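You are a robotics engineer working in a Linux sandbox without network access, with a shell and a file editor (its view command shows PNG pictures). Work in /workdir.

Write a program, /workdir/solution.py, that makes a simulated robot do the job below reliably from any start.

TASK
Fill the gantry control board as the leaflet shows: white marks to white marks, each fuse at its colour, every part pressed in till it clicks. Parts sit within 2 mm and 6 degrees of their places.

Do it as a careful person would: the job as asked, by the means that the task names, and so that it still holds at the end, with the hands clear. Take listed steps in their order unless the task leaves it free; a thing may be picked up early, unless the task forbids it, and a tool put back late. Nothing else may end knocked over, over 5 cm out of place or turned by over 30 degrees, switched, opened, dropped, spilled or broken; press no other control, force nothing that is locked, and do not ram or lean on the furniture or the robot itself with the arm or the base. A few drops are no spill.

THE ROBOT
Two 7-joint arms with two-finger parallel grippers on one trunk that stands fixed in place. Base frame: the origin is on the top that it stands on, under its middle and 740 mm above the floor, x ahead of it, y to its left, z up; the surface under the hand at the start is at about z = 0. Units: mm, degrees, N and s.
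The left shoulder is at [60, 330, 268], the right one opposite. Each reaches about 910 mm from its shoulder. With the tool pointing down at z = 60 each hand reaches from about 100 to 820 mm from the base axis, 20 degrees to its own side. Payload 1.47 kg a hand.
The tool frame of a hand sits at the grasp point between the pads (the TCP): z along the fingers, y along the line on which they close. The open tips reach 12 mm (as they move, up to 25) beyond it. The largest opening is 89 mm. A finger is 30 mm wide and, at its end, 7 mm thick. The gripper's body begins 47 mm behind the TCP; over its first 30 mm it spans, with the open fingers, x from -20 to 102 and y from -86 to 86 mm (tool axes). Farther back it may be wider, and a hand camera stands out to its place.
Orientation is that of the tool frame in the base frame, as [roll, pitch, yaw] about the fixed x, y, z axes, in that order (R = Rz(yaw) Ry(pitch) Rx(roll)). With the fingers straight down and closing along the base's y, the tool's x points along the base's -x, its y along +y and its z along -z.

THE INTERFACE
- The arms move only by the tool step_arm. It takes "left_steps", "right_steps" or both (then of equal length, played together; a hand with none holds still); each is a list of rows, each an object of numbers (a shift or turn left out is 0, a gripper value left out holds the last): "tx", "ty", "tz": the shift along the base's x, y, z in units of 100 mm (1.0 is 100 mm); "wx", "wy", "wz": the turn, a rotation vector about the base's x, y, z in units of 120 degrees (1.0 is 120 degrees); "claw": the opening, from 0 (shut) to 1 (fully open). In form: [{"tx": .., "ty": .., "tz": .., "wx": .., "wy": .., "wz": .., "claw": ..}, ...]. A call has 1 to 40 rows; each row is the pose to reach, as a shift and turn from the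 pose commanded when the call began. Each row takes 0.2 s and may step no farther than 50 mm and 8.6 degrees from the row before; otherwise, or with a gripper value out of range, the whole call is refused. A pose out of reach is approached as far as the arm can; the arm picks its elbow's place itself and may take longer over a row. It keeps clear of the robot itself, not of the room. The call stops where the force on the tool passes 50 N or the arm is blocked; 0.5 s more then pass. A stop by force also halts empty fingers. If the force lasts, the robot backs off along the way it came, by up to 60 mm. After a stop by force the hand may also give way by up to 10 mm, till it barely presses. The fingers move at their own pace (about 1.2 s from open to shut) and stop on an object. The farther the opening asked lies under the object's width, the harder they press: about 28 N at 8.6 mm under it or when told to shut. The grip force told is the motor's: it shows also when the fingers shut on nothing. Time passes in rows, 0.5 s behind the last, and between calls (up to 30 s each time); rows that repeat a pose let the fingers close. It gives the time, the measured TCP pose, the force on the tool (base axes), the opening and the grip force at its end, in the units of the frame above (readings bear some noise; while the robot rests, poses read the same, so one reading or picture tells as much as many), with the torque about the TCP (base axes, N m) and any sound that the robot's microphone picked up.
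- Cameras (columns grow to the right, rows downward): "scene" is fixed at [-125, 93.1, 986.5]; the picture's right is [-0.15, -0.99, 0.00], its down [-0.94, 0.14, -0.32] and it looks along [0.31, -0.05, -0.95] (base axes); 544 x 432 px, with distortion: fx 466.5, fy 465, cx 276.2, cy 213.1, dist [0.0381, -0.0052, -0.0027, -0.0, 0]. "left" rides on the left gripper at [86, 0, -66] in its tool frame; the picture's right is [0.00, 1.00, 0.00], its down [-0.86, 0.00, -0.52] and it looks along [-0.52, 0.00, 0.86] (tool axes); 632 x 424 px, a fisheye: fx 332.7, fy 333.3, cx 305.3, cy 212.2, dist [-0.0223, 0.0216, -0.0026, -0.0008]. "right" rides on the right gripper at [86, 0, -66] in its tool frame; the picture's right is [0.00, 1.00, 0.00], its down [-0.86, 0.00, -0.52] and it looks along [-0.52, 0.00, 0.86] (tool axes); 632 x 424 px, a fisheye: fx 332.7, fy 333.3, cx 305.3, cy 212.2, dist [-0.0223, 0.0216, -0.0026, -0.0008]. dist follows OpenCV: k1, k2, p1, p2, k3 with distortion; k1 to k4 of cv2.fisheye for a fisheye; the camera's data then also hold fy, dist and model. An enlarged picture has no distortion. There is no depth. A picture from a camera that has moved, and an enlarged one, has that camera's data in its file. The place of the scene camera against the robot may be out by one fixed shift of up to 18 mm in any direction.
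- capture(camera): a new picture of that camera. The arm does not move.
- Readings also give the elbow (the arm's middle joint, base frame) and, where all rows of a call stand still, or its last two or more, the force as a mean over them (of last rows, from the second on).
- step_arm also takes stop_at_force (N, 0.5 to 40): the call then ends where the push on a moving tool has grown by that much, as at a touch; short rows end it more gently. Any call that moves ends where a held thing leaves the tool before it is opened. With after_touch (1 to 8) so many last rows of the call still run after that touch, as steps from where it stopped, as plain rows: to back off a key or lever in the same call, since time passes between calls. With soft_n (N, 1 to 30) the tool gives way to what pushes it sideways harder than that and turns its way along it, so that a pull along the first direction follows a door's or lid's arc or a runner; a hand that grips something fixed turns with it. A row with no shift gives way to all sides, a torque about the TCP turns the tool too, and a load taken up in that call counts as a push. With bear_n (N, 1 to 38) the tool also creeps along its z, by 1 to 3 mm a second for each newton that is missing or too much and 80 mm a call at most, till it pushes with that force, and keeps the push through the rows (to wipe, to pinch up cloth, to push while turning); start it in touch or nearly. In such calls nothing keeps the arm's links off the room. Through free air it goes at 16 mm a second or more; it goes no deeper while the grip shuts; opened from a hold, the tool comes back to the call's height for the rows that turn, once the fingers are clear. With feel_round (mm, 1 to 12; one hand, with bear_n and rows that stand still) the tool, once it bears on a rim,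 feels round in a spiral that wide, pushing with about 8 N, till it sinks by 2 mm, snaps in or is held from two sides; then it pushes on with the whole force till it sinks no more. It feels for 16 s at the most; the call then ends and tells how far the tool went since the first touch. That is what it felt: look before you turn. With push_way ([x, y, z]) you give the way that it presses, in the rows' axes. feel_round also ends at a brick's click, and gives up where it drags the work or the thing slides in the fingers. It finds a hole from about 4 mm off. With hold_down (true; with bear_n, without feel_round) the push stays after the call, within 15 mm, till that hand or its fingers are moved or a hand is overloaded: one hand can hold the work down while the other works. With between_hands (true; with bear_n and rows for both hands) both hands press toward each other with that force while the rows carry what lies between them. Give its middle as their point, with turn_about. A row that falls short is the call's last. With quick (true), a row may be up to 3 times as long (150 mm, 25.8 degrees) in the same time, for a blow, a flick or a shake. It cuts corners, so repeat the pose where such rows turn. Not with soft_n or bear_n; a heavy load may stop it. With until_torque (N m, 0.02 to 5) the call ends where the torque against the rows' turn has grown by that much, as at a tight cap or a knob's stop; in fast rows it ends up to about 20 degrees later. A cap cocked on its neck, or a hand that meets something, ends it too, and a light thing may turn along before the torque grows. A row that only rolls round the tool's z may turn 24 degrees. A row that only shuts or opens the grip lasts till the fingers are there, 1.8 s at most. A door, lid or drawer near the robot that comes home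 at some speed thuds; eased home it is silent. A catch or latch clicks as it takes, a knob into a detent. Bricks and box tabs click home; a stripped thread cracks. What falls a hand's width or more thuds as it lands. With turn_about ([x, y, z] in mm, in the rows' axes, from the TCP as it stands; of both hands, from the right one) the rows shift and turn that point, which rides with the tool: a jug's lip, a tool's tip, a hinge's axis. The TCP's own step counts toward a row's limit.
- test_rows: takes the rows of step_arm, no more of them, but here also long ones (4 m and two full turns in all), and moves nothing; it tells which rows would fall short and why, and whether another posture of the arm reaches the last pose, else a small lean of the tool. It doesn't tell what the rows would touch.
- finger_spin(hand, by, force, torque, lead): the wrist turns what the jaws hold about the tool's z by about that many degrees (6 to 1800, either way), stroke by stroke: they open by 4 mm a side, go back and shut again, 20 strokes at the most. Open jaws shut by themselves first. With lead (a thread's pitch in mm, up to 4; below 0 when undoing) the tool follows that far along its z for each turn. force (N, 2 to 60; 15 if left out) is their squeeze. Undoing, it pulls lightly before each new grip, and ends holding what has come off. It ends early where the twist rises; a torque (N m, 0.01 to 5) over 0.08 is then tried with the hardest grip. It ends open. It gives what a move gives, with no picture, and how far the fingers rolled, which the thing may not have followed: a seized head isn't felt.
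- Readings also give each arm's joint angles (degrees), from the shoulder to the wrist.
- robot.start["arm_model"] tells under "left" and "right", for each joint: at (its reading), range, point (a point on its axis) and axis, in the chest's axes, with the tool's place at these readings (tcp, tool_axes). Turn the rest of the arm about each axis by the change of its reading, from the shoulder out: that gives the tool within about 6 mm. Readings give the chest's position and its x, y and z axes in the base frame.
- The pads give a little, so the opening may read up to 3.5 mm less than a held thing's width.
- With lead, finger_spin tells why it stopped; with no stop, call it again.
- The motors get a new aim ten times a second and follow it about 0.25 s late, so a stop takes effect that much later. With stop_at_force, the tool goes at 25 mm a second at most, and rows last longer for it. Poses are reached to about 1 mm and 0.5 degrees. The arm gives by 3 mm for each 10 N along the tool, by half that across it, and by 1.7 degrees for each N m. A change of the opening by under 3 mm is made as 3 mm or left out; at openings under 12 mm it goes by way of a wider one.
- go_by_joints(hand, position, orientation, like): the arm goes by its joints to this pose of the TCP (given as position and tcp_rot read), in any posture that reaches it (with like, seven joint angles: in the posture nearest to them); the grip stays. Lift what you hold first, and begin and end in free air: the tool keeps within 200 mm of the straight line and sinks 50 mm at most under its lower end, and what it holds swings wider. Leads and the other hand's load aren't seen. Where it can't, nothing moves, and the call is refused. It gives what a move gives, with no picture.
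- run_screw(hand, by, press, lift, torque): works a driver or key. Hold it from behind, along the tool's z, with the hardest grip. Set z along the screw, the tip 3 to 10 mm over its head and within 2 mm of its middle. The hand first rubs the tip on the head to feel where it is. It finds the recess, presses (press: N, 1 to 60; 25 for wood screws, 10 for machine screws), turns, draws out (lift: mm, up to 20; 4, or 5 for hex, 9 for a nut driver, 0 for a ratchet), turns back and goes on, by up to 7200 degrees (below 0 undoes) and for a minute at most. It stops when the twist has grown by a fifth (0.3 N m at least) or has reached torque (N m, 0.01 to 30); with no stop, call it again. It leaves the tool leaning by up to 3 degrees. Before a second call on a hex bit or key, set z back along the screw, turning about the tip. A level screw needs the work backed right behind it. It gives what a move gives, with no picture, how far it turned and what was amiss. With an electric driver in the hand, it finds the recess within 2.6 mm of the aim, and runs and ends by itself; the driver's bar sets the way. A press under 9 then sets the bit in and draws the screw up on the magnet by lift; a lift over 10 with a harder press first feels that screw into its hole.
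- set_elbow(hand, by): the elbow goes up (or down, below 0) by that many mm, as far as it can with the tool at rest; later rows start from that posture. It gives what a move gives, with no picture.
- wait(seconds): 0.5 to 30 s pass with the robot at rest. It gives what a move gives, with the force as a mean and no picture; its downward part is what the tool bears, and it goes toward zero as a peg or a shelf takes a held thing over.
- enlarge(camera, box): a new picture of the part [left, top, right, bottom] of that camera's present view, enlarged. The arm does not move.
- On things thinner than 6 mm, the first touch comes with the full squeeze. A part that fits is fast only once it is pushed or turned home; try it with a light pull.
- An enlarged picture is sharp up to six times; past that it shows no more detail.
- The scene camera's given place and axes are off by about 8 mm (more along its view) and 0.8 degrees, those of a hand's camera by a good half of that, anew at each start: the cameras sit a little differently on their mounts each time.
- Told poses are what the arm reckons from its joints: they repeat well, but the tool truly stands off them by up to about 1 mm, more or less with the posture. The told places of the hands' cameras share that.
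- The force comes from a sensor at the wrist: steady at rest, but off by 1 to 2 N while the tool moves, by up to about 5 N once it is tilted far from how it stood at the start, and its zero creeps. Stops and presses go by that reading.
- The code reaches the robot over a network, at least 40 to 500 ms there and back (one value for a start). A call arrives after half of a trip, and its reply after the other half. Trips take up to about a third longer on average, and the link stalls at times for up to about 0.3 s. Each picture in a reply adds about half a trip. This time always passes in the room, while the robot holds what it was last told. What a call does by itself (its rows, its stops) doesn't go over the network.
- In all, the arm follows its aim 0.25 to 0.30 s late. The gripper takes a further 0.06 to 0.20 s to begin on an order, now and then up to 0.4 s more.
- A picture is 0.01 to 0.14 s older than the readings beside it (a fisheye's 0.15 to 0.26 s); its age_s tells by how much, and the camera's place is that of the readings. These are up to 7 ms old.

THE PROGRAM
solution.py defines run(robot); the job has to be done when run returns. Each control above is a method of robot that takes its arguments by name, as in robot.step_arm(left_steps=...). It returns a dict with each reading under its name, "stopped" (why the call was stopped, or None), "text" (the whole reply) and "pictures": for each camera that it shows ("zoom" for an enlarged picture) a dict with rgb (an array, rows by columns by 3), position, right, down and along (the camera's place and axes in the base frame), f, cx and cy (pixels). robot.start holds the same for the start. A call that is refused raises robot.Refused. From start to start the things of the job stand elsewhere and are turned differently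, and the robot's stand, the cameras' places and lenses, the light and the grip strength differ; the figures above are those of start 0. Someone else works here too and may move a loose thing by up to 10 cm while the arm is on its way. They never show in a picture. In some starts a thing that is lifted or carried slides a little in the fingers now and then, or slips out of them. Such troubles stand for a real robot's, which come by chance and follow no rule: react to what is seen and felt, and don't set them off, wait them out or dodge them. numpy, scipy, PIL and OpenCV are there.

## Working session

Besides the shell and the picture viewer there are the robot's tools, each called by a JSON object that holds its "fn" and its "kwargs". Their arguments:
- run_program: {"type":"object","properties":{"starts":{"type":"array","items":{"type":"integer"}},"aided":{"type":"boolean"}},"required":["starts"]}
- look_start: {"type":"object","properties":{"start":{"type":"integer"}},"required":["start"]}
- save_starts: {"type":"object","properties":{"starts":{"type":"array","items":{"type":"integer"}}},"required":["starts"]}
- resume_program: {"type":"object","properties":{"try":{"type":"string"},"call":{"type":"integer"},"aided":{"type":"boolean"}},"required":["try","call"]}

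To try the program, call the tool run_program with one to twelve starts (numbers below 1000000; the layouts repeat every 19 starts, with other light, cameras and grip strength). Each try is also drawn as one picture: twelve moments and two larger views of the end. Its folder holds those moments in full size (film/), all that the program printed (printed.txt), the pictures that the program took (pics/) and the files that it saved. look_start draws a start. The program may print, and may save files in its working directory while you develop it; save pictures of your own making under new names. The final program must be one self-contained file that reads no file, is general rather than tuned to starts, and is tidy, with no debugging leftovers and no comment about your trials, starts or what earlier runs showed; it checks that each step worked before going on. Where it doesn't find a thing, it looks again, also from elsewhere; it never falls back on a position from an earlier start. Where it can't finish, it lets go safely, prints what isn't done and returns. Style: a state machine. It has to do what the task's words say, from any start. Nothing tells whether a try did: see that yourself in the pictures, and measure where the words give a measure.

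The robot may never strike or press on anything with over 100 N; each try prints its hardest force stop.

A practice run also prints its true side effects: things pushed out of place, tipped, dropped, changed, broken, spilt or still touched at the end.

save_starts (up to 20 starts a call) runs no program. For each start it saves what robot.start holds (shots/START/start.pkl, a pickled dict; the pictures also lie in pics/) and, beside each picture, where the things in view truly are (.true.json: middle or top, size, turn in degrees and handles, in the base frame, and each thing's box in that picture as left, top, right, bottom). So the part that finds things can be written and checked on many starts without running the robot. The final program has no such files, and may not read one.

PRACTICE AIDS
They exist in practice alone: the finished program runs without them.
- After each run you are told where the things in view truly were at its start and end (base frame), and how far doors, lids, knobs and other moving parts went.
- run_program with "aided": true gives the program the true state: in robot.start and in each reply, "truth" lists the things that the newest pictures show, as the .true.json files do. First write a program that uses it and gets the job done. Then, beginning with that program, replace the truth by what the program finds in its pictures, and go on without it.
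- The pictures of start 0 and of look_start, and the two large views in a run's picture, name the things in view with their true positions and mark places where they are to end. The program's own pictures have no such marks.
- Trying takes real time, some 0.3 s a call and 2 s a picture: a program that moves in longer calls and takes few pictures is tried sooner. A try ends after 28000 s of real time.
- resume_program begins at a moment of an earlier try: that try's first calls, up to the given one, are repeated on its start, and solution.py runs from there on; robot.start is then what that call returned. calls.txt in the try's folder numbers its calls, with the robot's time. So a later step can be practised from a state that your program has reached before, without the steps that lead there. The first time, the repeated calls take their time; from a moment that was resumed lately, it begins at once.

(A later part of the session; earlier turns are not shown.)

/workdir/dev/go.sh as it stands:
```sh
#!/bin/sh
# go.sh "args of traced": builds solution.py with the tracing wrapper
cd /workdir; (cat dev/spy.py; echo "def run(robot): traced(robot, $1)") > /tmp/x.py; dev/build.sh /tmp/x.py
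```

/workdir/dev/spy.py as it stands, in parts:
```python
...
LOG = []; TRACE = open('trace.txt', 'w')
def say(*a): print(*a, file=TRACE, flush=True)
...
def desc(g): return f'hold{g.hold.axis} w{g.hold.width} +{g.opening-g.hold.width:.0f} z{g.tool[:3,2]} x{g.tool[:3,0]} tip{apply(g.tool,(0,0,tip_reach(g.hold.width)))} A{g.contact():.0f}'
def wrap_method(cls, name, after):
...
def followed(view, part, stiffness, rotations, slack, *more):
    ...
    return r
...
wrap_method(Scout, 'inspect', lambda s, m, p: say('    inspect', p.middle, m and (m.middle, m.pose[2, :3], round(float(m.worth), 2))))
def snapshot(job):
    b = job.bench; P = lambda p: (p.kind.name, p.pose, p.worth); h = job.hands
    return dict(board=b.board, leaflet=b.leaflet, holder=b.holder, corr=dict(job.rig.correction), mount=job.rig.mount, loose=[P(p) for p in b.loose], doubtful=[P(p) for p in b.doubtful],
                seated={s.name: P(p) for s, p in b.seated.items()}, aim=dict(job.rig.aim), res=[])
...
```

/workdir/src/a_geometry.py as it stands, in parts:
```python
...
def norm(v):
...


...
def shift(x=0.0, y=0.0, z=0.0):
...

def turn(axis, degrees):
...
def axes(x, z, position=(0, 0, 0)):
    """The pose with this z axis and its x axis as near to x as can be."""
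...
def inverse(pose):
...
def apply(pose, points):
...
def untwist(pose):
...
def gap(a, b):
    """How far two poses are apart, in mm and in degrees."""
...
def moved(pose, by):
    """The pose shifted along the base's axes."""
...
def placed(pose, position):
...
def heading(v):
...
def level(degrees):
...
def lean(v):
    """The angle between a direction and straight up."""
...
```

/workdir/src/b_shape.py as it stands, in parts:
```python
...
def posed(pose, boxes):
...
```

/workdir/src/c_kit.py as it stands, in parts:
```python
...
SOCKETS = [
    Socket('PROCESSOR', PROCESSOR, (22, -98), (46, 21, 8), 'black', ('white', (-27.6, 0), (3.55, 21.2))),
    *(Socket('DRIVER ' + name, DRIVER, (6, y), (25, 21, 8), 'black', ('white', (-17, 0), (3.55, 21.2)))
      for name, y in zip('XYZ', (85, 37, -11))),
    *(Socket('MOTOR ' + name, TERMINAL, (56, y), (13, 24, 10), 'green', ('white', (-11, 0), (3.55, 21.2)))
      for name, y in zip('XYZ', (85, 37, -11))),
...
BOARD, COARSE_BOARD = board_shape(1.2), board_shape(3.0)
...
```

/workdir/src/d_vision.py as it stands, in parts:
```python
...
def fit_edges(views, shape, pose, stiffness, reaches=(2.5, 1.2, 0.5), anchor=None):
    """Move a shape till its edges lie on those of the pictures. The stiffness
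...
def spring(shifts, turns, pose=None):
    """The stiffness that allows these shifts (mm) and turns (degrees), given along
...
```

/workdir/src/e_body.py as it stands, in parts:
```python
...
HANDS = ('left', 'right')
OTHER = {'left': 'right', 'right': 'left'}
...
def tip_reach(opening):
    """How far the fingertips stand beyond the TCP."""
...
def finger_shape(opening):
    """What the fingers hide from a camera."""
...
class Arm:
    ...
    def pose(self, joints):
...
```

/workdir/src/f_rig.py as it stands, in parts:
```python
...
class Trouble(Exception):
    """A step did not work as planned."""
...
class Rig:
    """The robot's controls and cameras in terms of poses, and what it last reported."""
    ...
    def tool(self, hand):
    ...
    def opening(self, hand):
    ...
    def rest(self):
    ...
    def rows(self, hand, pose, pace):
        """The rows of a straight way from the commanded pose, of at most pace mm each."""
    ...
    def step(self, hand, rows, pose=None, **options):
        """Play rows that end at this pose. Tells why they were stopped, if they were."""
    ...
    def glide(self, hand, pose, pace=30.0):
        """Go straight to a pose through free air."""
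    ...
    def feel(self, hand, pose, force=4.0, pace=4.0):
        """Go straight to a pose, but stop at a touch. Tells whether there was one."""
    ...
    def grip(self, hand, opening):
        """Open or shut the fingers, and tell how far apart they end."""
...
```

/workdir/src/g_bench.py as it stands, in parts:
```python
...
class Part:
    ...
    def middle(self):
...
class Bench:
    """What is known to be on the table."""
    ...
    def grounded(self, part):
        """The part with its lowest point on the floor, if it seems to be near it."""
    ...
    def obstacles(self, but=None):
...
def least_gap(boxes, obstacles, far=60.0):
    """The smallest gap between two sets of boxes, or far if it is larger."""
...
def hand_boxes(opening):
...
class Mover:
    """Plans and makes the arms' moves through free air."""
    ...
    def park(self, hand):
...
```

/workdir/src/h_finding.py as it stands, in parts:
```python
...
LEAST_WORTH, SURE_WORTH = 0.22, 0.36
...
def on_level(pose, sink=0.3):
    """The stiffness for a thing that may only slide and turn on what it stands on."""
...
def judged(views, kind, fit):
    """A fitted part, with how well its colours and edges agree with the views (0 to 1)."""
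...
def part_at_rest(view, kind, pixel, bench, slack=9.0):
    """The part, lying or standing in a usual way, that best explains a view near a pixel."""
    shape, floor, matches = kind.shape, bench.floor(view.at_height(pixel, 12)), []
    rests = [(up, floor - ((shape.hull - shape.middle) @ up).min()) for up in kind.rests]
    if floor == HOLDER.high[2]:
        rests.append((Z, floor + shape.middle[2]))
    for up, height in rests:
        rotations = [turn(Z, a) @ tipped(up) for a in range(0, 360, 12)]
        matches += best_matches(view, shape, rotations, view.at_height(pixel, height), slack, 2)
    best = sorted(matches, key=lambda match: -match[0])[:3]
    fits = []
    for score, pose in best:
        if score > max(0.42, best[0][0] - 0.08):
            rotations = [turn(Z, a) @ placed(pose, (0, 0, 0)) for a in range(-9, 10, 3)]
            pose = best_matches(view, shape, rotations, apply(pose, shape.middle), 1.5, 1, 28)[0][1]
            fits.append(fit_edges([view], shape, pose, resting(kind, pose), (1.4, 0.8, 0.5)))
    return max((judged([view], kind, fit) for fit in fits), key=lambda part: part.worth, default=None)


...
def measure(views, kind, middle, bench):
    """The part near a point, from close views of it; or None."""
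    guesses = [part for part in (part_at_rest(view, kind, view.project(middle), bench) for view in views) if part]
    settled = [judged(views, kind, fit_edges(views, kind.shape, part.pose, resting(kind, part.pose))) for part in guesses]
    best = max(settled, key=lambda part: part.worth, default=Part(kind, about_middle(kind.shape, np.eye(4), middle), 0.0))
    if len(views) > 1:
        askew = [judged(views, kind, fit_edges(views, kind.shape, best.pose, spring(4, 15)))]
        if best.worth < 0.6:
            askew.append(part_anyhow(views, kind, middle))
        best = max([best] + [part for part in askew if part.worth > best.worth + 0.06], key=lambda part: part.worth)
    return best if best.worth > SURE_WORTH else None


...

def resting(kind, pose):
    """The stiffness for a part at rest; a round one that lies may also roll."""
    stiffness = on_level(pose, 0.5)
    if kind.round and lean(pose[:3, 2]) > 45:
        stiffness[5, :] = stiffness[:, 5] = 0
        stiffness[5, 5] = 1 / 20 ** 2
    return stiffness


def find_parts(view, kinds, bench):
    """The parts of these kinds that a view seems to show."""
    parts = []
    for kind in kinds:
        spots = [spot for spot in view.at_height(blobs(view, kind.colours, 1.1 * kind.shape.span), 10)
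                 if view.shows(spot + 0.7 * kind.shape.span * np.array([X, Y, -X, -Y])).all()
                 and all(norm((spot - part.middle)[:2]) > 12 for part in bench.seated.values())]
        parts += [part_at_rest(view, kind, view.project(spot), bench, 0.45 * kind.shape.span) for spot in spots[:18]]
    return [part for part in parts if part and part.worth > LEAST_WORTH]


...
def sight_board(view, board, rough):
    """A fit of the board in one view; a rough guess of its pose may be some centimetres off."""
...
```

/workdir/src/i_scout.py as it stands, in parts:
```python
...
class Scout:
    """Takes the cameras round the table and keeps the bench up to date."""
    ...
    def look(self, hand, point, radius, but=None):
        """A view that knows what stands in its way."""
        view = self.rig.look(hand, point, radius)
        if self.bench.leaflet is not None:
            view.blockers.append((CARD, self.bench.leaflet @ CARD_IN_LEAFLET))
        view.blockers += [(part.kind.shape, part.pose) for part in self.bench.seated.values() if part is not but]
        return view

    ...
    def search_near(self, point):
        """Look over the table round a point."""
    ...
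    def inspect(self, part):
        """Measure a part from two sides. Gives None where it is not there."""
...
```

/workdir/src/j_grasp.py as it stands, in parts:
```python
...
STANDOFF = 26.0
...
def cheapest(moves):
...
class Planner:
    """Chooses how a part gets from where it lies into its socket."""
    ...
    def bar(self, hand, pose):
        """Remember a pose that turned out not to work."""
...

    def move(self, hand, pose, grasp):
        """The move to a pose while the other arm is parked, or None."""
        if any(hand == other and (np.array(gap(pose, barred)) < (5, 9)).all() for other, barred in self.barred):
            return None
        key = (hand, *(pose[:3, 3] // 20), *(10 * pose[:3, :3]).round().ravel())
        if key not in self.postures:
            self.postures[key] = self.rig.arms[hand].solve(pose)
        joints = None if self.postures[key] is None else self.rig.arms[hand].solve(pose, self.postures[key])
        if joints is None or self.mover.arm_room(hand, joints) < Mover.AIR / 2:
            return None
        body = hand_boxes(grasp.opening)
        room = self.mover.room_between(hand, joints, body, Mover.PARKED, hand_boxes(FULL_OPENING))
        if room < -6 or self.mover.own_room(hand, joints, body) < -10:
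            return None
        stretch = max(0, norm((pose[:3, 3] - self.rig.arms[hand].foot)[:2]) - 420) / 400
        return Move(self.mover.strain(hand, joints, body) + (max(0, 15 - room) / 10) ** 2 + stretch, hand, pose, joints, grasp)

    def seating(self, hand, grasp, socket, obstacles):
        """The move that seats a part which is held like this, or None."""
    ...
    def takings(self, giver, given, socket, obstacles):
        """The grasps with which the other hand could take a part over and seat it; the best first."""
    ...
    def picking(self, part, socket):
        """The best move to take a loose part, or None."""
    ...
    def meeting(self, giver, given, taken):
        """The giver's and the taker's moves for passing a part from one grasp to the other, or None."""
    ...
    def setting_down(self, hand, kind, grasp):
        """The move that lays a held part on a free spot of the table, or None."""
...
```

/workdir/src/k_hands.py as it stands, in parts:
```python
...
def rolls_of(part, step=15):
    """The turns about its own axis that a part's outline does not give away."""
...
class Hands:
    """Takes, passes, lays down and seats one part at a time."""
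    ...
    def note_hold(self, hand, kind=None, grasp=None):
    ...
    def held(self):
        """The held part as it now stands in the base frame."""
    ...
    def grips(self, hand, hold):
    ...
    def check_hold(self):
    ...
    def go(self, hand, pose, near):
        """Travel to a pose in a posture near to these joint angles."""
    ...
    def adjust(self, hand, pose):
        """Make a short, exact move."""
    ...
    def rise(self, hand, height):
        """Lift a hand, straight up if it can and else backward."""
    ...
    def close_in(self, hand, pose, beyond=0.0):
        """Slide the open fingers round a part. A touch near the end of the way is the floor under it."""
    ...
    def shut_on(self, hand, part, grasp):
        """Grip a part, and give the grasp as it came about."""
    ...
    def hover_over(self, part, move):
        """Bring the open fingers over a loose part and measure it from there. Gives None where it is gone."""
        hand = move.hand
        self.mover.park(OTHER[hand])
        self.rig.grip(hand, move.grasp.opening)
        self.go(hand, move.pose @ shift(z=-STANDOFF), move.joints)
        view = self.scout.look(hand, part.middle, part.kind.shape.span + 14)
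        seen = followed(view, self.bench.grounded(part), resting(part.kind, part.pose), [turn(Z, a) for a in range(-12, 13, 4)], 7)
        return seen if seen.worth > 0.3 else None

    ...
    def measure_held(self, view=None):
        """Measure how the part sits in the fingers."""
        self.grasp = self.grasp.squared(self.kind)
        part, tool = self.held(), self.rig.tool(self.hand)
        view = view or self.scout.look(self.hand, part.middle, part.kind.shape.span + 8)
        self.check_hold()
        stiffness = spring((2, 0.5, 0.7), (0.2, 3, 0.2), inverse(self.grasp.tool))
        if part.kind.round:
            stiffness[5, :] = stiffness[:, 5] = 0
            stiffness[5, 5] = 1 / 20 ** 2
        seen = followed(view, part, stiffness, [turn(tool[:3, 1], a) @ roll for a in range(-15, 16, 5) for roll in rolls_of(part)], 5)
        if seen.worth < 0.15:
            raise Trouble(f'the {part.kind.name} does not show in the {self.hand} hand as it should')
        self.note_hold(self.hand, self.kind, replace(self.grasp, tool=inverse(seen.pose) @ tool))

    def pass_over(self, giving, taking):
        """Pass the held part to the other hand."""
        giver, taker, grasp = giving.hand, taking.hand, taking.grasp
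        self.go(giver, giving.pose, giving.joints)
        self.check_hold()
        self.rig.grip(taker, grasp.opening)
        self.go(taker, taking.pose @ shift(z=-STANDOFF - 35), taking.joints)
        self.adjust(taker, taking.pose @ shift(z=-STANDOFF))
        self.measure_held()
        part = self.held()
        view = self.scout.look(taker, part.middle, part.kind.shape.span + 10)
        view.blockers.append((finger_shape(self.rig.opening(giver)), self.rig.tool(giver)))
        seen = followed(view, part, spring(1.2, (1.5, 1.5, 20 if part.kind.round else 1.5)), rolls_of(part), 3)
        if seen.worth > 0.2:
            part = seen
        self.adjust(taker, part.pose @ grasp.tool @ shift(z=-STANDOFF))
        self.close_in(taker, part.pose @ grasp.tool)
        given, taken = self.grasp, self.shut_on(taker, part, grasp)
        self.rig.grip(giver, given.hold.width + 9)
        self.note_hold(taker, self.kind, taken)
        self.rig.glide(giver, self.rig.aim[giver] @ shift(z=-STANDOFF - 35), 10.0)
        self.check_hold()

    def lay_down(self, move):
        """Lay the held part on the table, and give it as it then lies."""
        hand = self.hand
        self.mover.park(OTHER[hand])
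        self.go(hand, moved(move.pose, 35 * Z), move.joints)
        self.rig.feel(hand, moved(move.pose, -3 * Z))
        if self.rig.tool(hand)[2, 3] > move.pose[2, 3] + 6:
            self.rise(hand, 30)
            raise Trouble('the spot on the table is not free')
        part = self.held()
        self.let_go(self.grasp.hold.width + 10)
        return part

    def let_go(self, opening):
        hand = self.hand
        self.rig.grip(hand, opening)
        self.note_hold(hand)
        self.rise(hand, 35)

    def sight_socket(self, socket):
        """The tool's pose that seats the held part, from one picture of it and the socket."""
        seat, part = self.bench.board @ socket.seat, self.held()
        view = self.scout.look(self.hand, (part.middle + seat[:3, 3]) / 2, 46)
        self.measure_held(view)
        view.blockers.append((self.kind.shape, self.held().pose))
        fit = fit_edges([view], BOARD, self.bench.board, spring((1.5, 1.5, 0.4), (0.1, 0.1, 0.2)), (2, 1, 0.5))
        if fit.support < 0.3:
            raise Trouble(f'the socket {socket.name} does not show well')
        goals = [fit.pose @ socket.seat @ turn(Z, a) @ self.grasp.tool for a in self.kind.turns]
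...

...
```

```bash
cd /workdir; python - <<'E'
p='src/k_hands.py'; s=open(p).read()
s=s.replace("[turn(Z, a) for a in range(-12, 13, 4)], 7)","[turn(Z, quarter + a) for quarter in (0, 90, 180, 270) for a in range(-12, 13, 4)], 7)")
i=s.index("    def pass_over"); j=s.index("    def lay_down")
s=s[:i]+'''    def pass_over(self, giving, taking):
        """Pass the held part to the other hand."""
        giver, taker, grasp = giving.hand, taking.hand, taking.grasp
        self.mover.park(taker)
        self.go(giver, giving.pose, giving.joints)
        self.check_hold()
        self.rig.grip(taker, grasp.opening)
        far = taking.pose @ shift(z=-STANDOFF - 35)
        self.go(taker, far, taking.joints)
        try:
            taken = self.take_over(taking)
        except Trouble:
            self.rig.glide(taker, far, 10.0)
            raise
        self.rig.grip(giver, self.grasp.hold.width + 9)
        self.note_hold(taker, self.kind, taken)
        self.rig.glide(giver, self.rig.aim[giver] @ shift(z=-STANDOFF - 35), 10.0)
        self.check_hold()

    def take_over(self, taking):
        """Shut the free hand on the part that the other holds out to it."""
        taker, grasp, expected = taking.hand, taking.grasp, taking.pose @ inverse(taking.grasp.tool)
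        self.measure_held()
        part = self.held()
        if norm(part.middle - apply(expected, self.kind.shape.middle)) > 1.5:
            raise Trouble(f'the {self.kind.name} has slid in the {self.hand} hand')
        self.adjust(taker, taking.pose @ shift(z=-STANDOFF))
        view = self.scout.look(taker, part.middle, part.kind.shape.span + 10)
        view.blockers.append((finger_shape(self.rig.opening(self.hand)), self.rig.tool(self.hand)))
        seen = followed(view, part, loose_in_roll(part, spring(0.8, 1.0)), rolls_of(part), 3)
        if seen.worth > 0.2:
            part = seen
        if part.kind.round:
            roll = heading(apply(inverse(placed(part.pose, (0, 0, 0))), expected[:3, 0]))
            grasp = replace(grasp, tool=turn(Z, roll) @ grasp.tool)
        self.adjust(taker, part.pose @ grasp.tool @ shift(z=-STANDOFF))
        self.close_in(taker, part.pose @ grasp.tool)
        return self.shut_on(taker, part, grasp)

'''+s[j:]
s=s.replace('''        stiffness = spring((2, 0.5, 0.7), (0.2, 3, 0.2), inverse(self.grasp.tool))
        if part.kind.round:
            stiffness[5, :] = stiffness[:, 5] = 0
            stiffness[5, 5] = 1 / 20 ** 2
''','''        stiffness = loose_in_roll(part, spring((2, 0.5, 0.7), (0.2, 3, 0.2), inverse(self.grasp.tool)))
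''')
s=s.replace("resting(part.kind, part.pose), [turn","resting(part), [turn")
i=s.index("    def sight_socket")
s=s[:i]+'''    def sight_board(self, view, part):
        """The board's pose as a close view shows it behind a part."""
        view.blockers.append((part.kind.shape, part.pose))
        fit = fit_edges([view], BOARD, self.bench.board, spring((1.5, 1.5, 0.4), (0.1, 0.1, 0.2)), (2, 1, 0.5))
        view.blockers.pop()
        if fit.support < 0.3:
            raise Trouble('the board does not show well')
        return fit.pose

    def sight_socket(self, socket):
        """The tool's pose that seats the held part, from one picture of it and the socket."""
        view = self.scout.look(self.hand, (self.held().middle + apply(self.bench.board, socket.seat[:3, 3])) / 2, 46)
        self.measure_held(view)
        seat = self.sight_board(view, self.held()) @ socket.seat
        return min((seat @ turn(Z, a) @ self.grasp.tool for a in self.kind.turns),
                   key=lambda goal: gap(goal, self.rig.tool(self.hand))[1])

    def insert(self, socket, move):
        """Put the held part into a socket, press it and let go."""
        hand, pins = self.hand, -self.kind.shape.low[2]
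        self.mover.park(OTHER[hand])
        self.go(hand, moved(move.pose, (pins + 10) * Z), move.joints)
        goal = self.sight_socket(socket)
        if gap(goal, move.pose)[1] > 10 or gap(goal, move.pose)[0] > 5:
            raise Trouble(f'the {self.kind.name} has shifted in the {hand} hand')
        for _ in range(3):
            self.adjust(hand, moved(goal, (pins + 4) * Z))
            goal, clicks = self.sight_socket(socket), self.rig.clicks
            self.adjust(hand, moved(goal, (pins + 3) * Z))
            self.rig.feel(hand, goal, 4.0, 2.0)
            for force in (10, 16, 22, 28):
                self.push(hand, goal, force)
                if self.rig.clicks > clicks:
                    break
            if (self.rig.tool(hand) - goal)[2, 3] < pins - 1.5:
                return self.let_go(self.grasp.hold.width + 7)
        raise Trouble(f'the {self.kind.name} does not enter {socket.name}')

    def push(self, hand, pose, force):
        """Press straight down to a pose and beyond it with this force, then ease off."""
        below = moved(self.rig.aim[hand], ((pose - self.rig.aim[hand])[2, 3] - 0.6 * force) * Z)
        if not self.rig.step(hand, self.rig.rows(hand, below, 1.2), below, stop_at_force=force):
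            self.adjust(hand, self.rig.tool(hand))

    def height_in(self, hand, socket):
        """How far the part in a socket stands above its seat, as a hand's camera sees it; None with no part there."""
        part = Part(socket.kind, self.bench.board @ socket.seat)
        view = self.scout.look(hand, part.middle, 46, socket)
        seat = self.sight_board(view, part) @ socket.seat
        stiffness = spring((0.15, 0.15, 2), (1.5, 1.5, 0.5))
        seen = max((judged([view], part.kind, fit_edges([view], part.kind.shape, seat @ shift(z=z), stiffness, (1.6, 0.9, 0.5)))
                    for z in np.arange(0, 1 - part.kind.shape.low[2], 2.0)), key=lambda found: found.worth)
        self.dbg = (seen.worth, untwist(inverse(seat) @ seen.pose), view, seen)
        return apply(inverse(seat), seen.middle)[2] - part.kind.shape.middle[2] if seen.worth > 0.25 else None

    def press_home(self, move):
        """Press a part down with the shut fingertips; the move is theirs with the part seated."""
        hand = move.hand
        self.mover.park(OTHER[hand])
        self.rig.grip(hand, 0)
        self.go(hand, moved(move.pose, 25 * Z), move.joints)
        self.rig.feel(hand, move.pose)
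        self.push(hand, move.pose, self.PRESS)
        self.rise(hand, 35)
        self.rig.grip(hand, 40)
        self.hand = hand
'''
open(p,'w').write(s)

p='src/h_finding.py'; s=open(p).read()
i=s.index("def resting("); j=s.index("def find_parts(")
s=s[:i]+'''def loose_in_roll(part, stiffness):
    """The stiffness with a round part left free to turn about its axis."""
    if part.kind.round:
        stiffness[5, :] = stiffness[:, 5] = 0
        stiffness[5, 5] = 1 / 20 ** 2
    return stiffness


def resting(part):
    """The stiffness for a part at rest."""
    return loose_in_roll(part, on_level(part.pose, 0.5))


'''+s[j:]
s=s.replace("resting(kind, pose), (1.4","resting(Part(kind, pose)), (1.4").replace("resting(kind, part.pose)","resting(part)")
open(p,'w').write(s)

p='src/i_scout.py'; s=open(p).read()
s=s.replace("[(part.kind.shape, part.pose) for part in self.bench.seated.values() if part is not but]","[(part.kind.shape, part.pose) for socket, part in self.bench.seated.items() if socket is not but]")
open(p,'w').write(s)

p='src/j_grasp.py'; s=open(p).read()
s=s.replace("def move(self, hand, pose, grasp):","def move(self, hand, pose, grasp=None):").replace("body = hand_boxes(grasp.opening)\n        room","body = hand_boxes(grasp.opening if grasp else 0)\n        room")
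s+='''
    def pressing(self, socket):
        """The move that sets the shut fingertips on a seated part, or None."""
        top = apply(self.bench.board @ socket.seat, (*socket.kind.holds[0].middle[:2], socket.kind.shape.high[2]))
        poses = [axes(level(yaw), -Z, top + tip_reach(0) * Z) for yaw in range(0, 360, 90)]
        return cheapest(self.move(hand, pose) for hand in HANDS for pose in poses
                        if least_gap(posed(pose, hand_boxes(0)), self.bench.obstacles()) > 2)
'''
open(p,'w').write(s)
E
cat > src/l_job.py <<'E'


# --------------------------------------------------------------- the job

class Job:
    """The state machine: each state is a method that gives the next state."""

    MOST_STATES, MOST_TOURS, MOST_PRESSES = 70, 6, 3
    HOME = 1.2

    def __init__(self, robot):
        self.rig, self.bench = Rig(robot), Bench()
        self.mover = Mover(self.rig, self.bench)
        self.scout, self.planner = Scout(self.mover), Planner(self.mover)
        self.hands = Hands(self.mover, self.scout, self.planner)
        self.socket = self.part = self.move = self.taking = self.last_seen = None
        self.given_up = []
        self.states_used = self.mishaps = self.presses = self.clicks = 0

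    def run(self):
        state = self.begin
        while state:
            self.states_used += 1
            if self.states_used == self.MOST_STATES:
                state = self.give_up
            elif self.states_used == self.MOST_STATES + 10:
                state = self.finish
            try:
                state = state()
            except Trouble as trouble:
                print(f'{self.socket.name if self.socket else "Survey"}: {trouble}.')
                state = self.recover

    def begin(self):
        for hand in HANDS:
            self.rig.glide(hand, moved(self.rig.tool(hand), max(0, 320 - self.rig.tool(hand)[2, 3]) * Z))
        return self.survey

    def survey(self):
        if self.scout.tours >= self.MOST_TOURS:
            return self.give_up
        self.scout.survey()
        return self.locate if self.socket else self.choose

    def choose(self):
        """Turn to the leaflet's next step."""
        self.socket = next((s for s in SOCKETS if s not in self.bench.seated and s not in self.given_up), None)
        self.part = self.move = None
        self.states_used = self.mishaps = 0
        self.planner.barred.clear()
        return self.locate if self.socket else self.finish

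    def locate(self):
        """Choose a loose part for the socket, and measure it closely unless it plainly stands upright."""
        kind, self.move = self.socket.kind, None
        parts = ([part for part in self.bench.loose if part.kind is kind]
                 or [part for part in self.bench.doubtful if part.kind is kind])
        if not parts:
            return self.survey
        self.part = self.scout.confirmed(max(parts, key=lambda part: part.worth))
        return self.approach if self.part else self.locate

    def search(self):
        self.scout.search_near(self.last_seen)
        return self.locate

    def approach(self):
        part = self.part
        self.move = self.planner.picking(part, self.socket)
        if not self.move:
            self.planner.barred.clear()
            raise Trouble(f'the fingers have no room round the {part.kind.name}')
        seen = self.hands.hover_over(part, self.move)
        if not seen:
            self.bench.loose.remove(part)
            self.last_seen = part.middle
            return self.search
        distance, angle = gap(part.pose, seen.pose)
        part.pose = seen.pose
        return self.pick if distance < 2.5 and angle < 12 else self.approach

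    def pick(self):
        self.hands.pick(self.part, self.move)
        return self.route

    def route(self):
        """See how the part sits in the fingers, and choose its way from there."""
        hands, obstacles, self.move = self.hands, self.bench.obstacles(), None
        hands.measure_held()
        self.move = self.planner.seating(hands.hand, hands.grasp, self.socket, obstacles)
        if self.move:
            return self.insert
        for taken in self.planner.takings(hands.hand, hands.grasp, self.socket, obstacles)[:2]:
            self.move, self.taking = self.planner.meeting(hands.hand, hands.grasp, taken) or (None, None)
            if self.move:
                return self.pass_over
        return self.lay_down

    def pass_over(self):
        self.hands.pass_over(self.move, self.taking)
        return self.route

    def lay_down(self):
        hands = self.hands
        self.move = self.planner.setting_down(hands.hand, hands.kind, hands.grasp)
        if not self.move:
            raise Trouble('there is no free spot on the table')
        self.part = hands.lay_down(self.move)
        self.bench.loose.append(self.part)
        return self.locate if self.states_used < self.MOST_STATES else self.give_up

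    def insert(self):
        self.clicks, self.presses = self.rig.clicks, 0
        self.hands.insert(self.socket, self.move)
        return self.verify

    def verify(self):
        """A part is home when it has clicked and shows at the height of its seat."""
        height, seat = self.hands.height_in(self.hands.hand, self.socket), self.bench.board @ self.socket.seat
        if height is None:
            self.last_seen = seat[:3, 3]
            return self.search
        if height < self.HOME and (self.rig.clicks > self.clicks or self.presses):
            self.bench.seated[self.socket] = Part(self.socket.kind, seat)
            return self.choose
        return self.press if self.presses < self.MOST_PRESSES else self.give_up

    def press(self):
        self.presses += 1
        self.move = self.planner.pressing(self.socket)
        if not self.move:
            return self.give_up
        self.hands.press_home(self.move)
        return self.verify

    def recover(self):
        """Go on from what the hands now hold."""
        hands, move, self.move = self.hands, self.move, None
        self.mishaps += 1
        if not self.socket:
            return self.begin
        if hands.grasp and self.rig.opening(hands.hand) < 1.0:
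            self.last_seen = hands.held().middle
            hands.let_go(40)
            return self.search
        if move:
            self.planner.bar(move.hand, move.pose)
        if hands.grasp:
            return self.route if self.mishaps % 3 and hands.grips(hands.hand, hands.grasp.hold) else self.lay_down
        if self.part:
            self.part.worth = 0.0
        return self.locate

    def give_up(self):
        self.states_used = max(self.states_used, self.MOST_STATES)
        if self.hands.grasp:
            return self.lay_down
        self.given_up += [self.socket] if self.socket else SOCKETS
        return self.choose

    def finish(self):
        for hand in HANDS:
            try:
                self.mover.park(hand)
            except Trouble as trouble:
                print(f'Parking: {trouble}.')
        missing = [socket.name for socket in SOCKETS if socket not in self.bench.seated]
        print('Not done: ' + ', '.join(missing) if missing else 'All parts are seated.')


def run(robot):
    Job(robot).run()
E
python - <<'E'
p='/workdir/src/i_scout.py'; s=open(p).read()
s+='''
    def confirmed(self, part):
        """A sighting made sure of and entered as a loose part. Where nothing
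        is there, the table round it is searched instead and None is given."""
        plain = part.worth > 0.45 and part.kind.rests[0] is Z and lean(part.pose[:3, 2]) < 10
        seen = part if plain else self.inspect(part)
        (self.bench.loose if part in self.bench.loose else self.bench.doubtful).remove(part)
        if seen:
            self.bench.loose.append(self.bench.grounded(seen))
            return self.bench.loose[-1]
        self.mistaken.append(part)
        if part.worth > SURE_WORTH or not part.worth:
            self.search_near(part.middle)
        return None
'''
open(p,'w').write(s)
p='/workdir/dev/spy.py'; s=open(p).read()
s=s.replace("def snapshot(job):","""def _h(s, h, *a):
    say('    height', h, s.dbg[:2]); LOG[-1].setdefault('fits', []).append((s.dbg[3].kind.name, s.dbg[3].pose, s.dbg[3].pose, s.dbg[0])); LOG[-1]['camera'] = s.dbg[2].camera
wrap_method(Hands, 'height_in', _h)
wrap_method(Planner, 'meeting', lambda s, m, h, a, b: say('    meeting', desc(a), '->', desc(b), m and [(x.hand, x.pose[:3, 3], x.pose[:3, 2]) for x in m]))
def snapshot(job):""")
open(p,'w').write(s)
E
dev/go.sh "resume=('019_start4',75)"
```

```text
2223 solution.py
```

{"fn": "resume_program", "kwargs": {"try": "019_start4", "call": 75, "aided": true}}

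```text
start 4: the program crashed; ended at 87 s after 0 calls; force stops 0; side effects: none; picture: runs/020_start4/film.png
truly, at the start (base frame, mm): purple stepper driver middle [368.0, 275.0, 12.0], turned -123.0 degrees; green terminal block middle [449.0, -266.0, 12.0], turned 97.0 degrees; purple stepper driver middle [424.0, 258.0, 12.0], turned 77.0 degrees; green terminal block middle [403.0, -23.0, 7.0], turned 89.0 degrees; purple stepper driver middle [167.0, 234.0, 12.0], turned 119.0 degrees; green terminal block middle [426.0, -159.0, 12.0], turned -113.0 degrees; red fuse middle [132.0, 13.0, 3.0], turned 177.0 degrees; blue fuse middle [246.0, -140.0, 3.0], turned 121.0 degrees; yellow fuse middle [153.0, -71.0, 3.0], turned -120.0 degrees; black relay middle [301.0, 215.0, 18.0], turned 177.0 degrees; black relay middle [239.0, 209.0, 18.0], turned -5.0 degrees; blue processor module middle [483.0, 329.0, 10.0], turned 140.0 degrees; brown capacitor middle [438.0, -80.0, 9.0], turned 39.0 degrees; control board leaflet middle [577.0, 33.0, 133.0], turned -90.0 degrees; pink parts holder middle [335.0, -195.0, 8.0], turned -90.0 degrees; dark output flange middle [302.0, 550.0, 26.0], turned -80.0 degrees
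truly, at the end (base frame, mm): purple stepper driver middle [368.0, 275.0, 12.0], turned -123.0 degrees; green terminal block middle [449.0, -266.0, 12.0], turned 97.0 degrees; purple stepper driver middle [424.0, 258.0, 12.0], turned 77.0 degrees; green terminal block middle [403.0, -23.0, 7.0], turned 89.0 degrees; purple stepper driver middle [167.0, 234.0, 12.0], turned 119.0 degrees; green terminal block middle [426.0, -159.0, 12.0], turned -113.0 degrees; red fuse middle [132.0, 13.0, 3.0], turned 177.0 degrees; blue fuse middle [246.0, -140.0, 3.0], turned 121.0 degrees; yellow fuse middle [153.0, -71.0, 3.0], turned -120.0 degrees; black relay middle [301.0, 215.0, 18.0], turned 177.0 degrees; black relay middle [239.0, 209.0, 18.0], turned -5.0 degrees; blue processor module middle [483.0, 329.0, 10.0], turned 140.0 degrees; brown capacitor middle [438.0, -80.0, 9.0], turned 39.0 degrees; pink puzzle piece middle [340.0, -475.0, 16.0], turned 176.0 degrees; pink parts holder middle [335.0, -195.0, 8.0], turned -90.0 degrees; white puzzle piece middle [380.0, -368.0, 16.0], turned 96.0 degrees
Traceback (most recent call last):
  File "solution.py", line 2223, in run
    def run(robot): traced(robot, resume=('019_start4',75))
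                    ~~~~~~^^^^^^^^^^^^^^^^^^^^^^^^^^^^^^^^^
  File "solution.py", line 2203, in traced
    robot = Spy(robot); job = Job(robot); t0 = time.time()
                              ~~~^^^^^^^
  File "solution.py", line 1978, in __init__
    self.rig, self.bench = Rig(robot), Bench()
                           ~~~^^^^^^^
  File "solution.py", line 739, in __init__
    self.lenses = {hand: robot.start['pictures'][hand] for hand in HANDS}
                         ~~~~~~~~~~~~~~~~~~~~~~~^^^^^^
KeyError: 'left'
```

```bash
cd /workdir; ls; ls dev src runs; wc -l src/*.py; cat dev/spy.py dev/go.sh dev/build.sh dev/tr.sh
```

```text
__pycache__
dev
pics
runs
shots
solution.py
src
start0
viz
dev:
__pycache__
ba0.py
build.sh
fb.py
fitdims.py
fp.py
go.sh
h.py
kin0.py
lib.py
mont.py
show.py
spy.py
t_bench.py
t_cal.py
t_flat.py
t_ik.py
t_miss.py
t_parts.py
t_parts2.py
t_plan.py
t_self.py
t_self2.py
t_why.py
tab.py
tr.sh
x_self.py
x_survey.py

runs:
002_start1
003_start4
004_start4
005_start4
006_start4
007_start4
008_start11
009_start11
010_start12
010_start13
011_start13
012_start13
013_start11
013_start15
013_start18
013_start2
013_start6
013_start8
014_start11
014_start6
015_start4
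016_start4
017_start4
018_start4
019_start4
020_start4

src:
a_geometry.py
b_shape.py
c_kit.py
d_vision.py
e_body.py
f_rig.py
g_bench.py
h_finding.py
i_scout.py
j_grasp.py
k_hands.py
l_job.py
   105 src/a_geometry.py
   174 src/b_shape.py
   174 src/c_kit.py
   141 src/d_vision.py
   123 src/e_body.py
   126 src/f_rig.py
   212 src/g_bench.py
   296 src/h_finding.py
   132 src/i_scout.py
   254 src/j_grasp.py
   229 src/k_hands.py
   172 src/l_job.py
  2138 total


# ---- development aids
import pickle, time, os, traceback, re
np.set_printoptions(suppress=True, precision=2, linewidth=170)
LOG = []; TRACE = open('trace.txt', 'w')
def say(*a): print(*a, file=TRACE, flush=True)
class Spy:
    def __init__(s, robot):
        s.r = robot; s.start = robot.start; s.Refused = robot.Refused; s.last = dict(robot.start); s.tag = None; s.n = 0; s.job = None
    def __getattr__(s, name):
        def f(**k):
            try:
                r = getattr(s.r, name)(**k)
            except s.Refused as e:
                say('      REFUSED', name, str(e)[:200]); raise
            s.n += 1
            if name != 'test_rows': s.last.update(r)
            elif 'every row is in reach' not in r['text']: say('      test:', r['text'][:260].replace('\n', ' '))
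            if name == 'enlarge':
                LOG.append(dict(tag=s.tag, n=s.n, hand=k['camera'], picture=r['pictures']['zoom'], truth=r.get('truth'),
                                reading={a: b for a, b in s.last.items() if a not in ('pictures', 'text', 'truth')}))
            extra = {a: b for a, b in k.items() if not a.endswith('_steps')} if name == 'step_arm' else {}
            sound = r.get('heard') or []
            h = 'left' if 'left_steps' in k or k.get('hand') == 'left' else 'right'
            claw = name == 'step_arm' and 'claw' in k[h + '_steps'][0]
            if extra or sound or r.get('stopped') or claw:
                say(f'      #{s.n} {name} {h} {extra} pos {r.get(h + "_position")} F {r.get(h + "_ft_force")} w {r.get(h + "_gripper_width")} g {r.get(h + "_grip_force")} | {r.get("stopped")} | {sound}')
            return r
        return f
def save_log():
    for l in LOG:
        l['picture'] = dict(l['picture'], rgb=cv2.imencode('.jpg', l['picture']['rgb'], [cv2.IMWRITE_JPEG_QUALITY, 96, cv2.IMWRITE_JPEG_SAMPLING_FACTOR, cv2.IMWRITE_JPEG_SAMPLING_FACTOR_444])[1])
    pickle.dump(LOG, open('log.pkl', 'wb'))
def desc(g): return f'hold{g.hold.axis} w{g.hold.width} +{g.opening-g.hold.width:.0f} z{g.tool[:3,2]} x{g.tool[:3,0]} tip{apply(g.tool,(0,0,tip_reach(g.hold.width)))} A{g.contact():.0f}'
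def wrap_method(cls, name, after):
    old = getattr(cls, name)
    def new(self, *a, **k):
        r = old(self, *a, **k); after(self, r, *a, **k); return r
    setattr(cls, name, new)
_followed = followed
def followed(view, part, stiffness, rotations, slack, *more):
    r = _followed(view, part, stiffness, rotations, slack, *more)
    say(f'    followed#{len(LOG)-1} {part.kind.name} worth {r.worth:.2f} moved {r.middle - part.middle} turned {untwist(inverse(part.pose) @ r.pose)[3:]}')
    LOG[-1].setdefault('fits', []).append((part.kind.name, part.pose, r.pose, r.worth)); LOG[-1]['camera'] = view.camera
    return r
wrap_method(Planner, 'picking', lambda s, m, p, so: say('    plan', p.middle, m and (m.hand, round(float(m.cost), 1), desc(m.grasp))))
wrap_method(Hands, 'sight_socket', lambda s, g, *a, **k: say('    goal', g[:3, 3], 'from here', untwist(inverse(g) @ s.rig.tool(s.hand)), desc(s.grasp)))
wrap_method(Scout, 'inspect', lambda s, m, p: say('    inspect', p.middle, m and (m.middle, m.pose[2, :3], round(float(m.worth), 2))))
def _h(s, h, *a):
    say('    height', h, s.dbg[:2]); LOG[-1].setdefault('fits', []).append((s.dbg[3].kind.name, s.dbg[3].pose, s.dbg[3].pose, s.dbg[0])); LOG[-1]['camera'] = s.dbg[2].camera
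wrap_method(Hands, 'height_in', _h)
wrap_method(Planner, 'meeting', lambda s, m, h, a, b: say('    meeting', desc(a), '->', desc(b), m and [(x.hand, x.pose[:3, 3], x.pose[:3, 2]) for x in m]))
def snapshot(job):
    b = job.bench; P = lambda p: (p.kind.name, p.pose, p.worth); h = job.hands
    return dict(board=b.board, leaflet=b.leaflet, holder=b.holder, corr=dict(job.rig.correction), mount=job.rig.mount, loose=[P(p) for p in b.loose], doubtful=[P(p) for p in b.doubtful],
                seated={s.name: P(p) for s, p in b.seated.items()}, aim=dict(job.rig.aim), res=[])
def restore(job, d):
    b = job.bench; P = lambda t: Part(next(k for k in KINDS if k.name == t[0]), t[1], t[2])
    b.board, b.leaflet, b.holder, job.rig.correction, job.rig.mount, job.rig.aim = d['board'], d['leaflet'], d['holder'], d['corr'], d['mount'], d['aim']
    b.loose, b.doubtful = [P(t) for t in d['loose']], [P(t) for t in d['doubtful']]
    b.seated = {s: P(d['seated'][s.name]) for s in SOCKETS if s.name in d['seated']}; job.scout.tours = 1
SNAPS = {}
def traced(robot, resume=None, only=None):
    robot = Spy(robot); job = Job(robot); t0 = time.time()
    for name in [n for n in vars(Job) if not n.startswith('_') and n != 'run' and callable(getattr(Job, n)) and getattr(Job, n).__code__.co_argcount == 1]:
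        def w(f=getattr(job, name), name=name):
            robot.tag = (name, job.socket and job.socket.name)
            if name == 'choose': SNAPS[robot.n] = snapshot(job)
            say(f'[{robot.n} t={job.rig.reading["time"]:.0f} real={time.time() - t0:.0f}] {name} {job.socket and job.socket.name}')
            try: return f()
            except Trouble as e: say('  TROUBLE', e); raise
        w.__name__ = name
        setattr(job, name, w)
    if resume:
        d = pickle.load(open(f'/workdir/runs/{resume[0]}/snaps.pkl', 'rb'))[resume[1]]; robot.n = resume[1]
        restore(job, d); job.begin = job.choose
    if only: job.given_up = [s for s in SOCKETS if s.name not in only]
    try: job.run()
    except Exception: print(traceback.format_exc()[-900:])
    finally:
        save_log(); pickle.dump(SNAPS, open('snaps.pkl', 'wb'))
        if SNAPS: pickle.dump(SNAPS[min(SNAPS)], open('bench.pkl', 'wb'))
    print('time', job.rig.reading['time'], 'real', round(time.time() - t0), 'seated', len(job.bench.seated))
#!/bin/sh
# go.sh "args of traced": builds solution.py with the tracing wrapper
cd /workdir; (cat dev/spy.py; echo "def run(robot): traced(robot, $1)") > /tmp/x.py; dev/build.sh /tmp/x.py
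#!/bin/sh
# build.sh [extra.py]: concatenates the sources (and an optional experiment) into solution.py
cd /workdir && cat src/*.py $1 > solution.py && python -m py_compile solution.py && wc -l solution.py
#!/bin/sh
# tr.sh run: the trace, shortened
sed -e 's/stopped in row [0-9]* ([a-z]* hand): the force on the tool changed by as much as was asked; the commanded pose now lies on the row.s line, as far along as the tool got/TOUCH/; s/ | None | \[\]//; s/ | \[\]//; s/step_arm //; s/np.float64//g; s/array//g; s/stop_at_force/saf/; s/  */ /g; s/\[ /[/g; s/ \]/]/g' /workdir/runs/$1*/trace.txt
```

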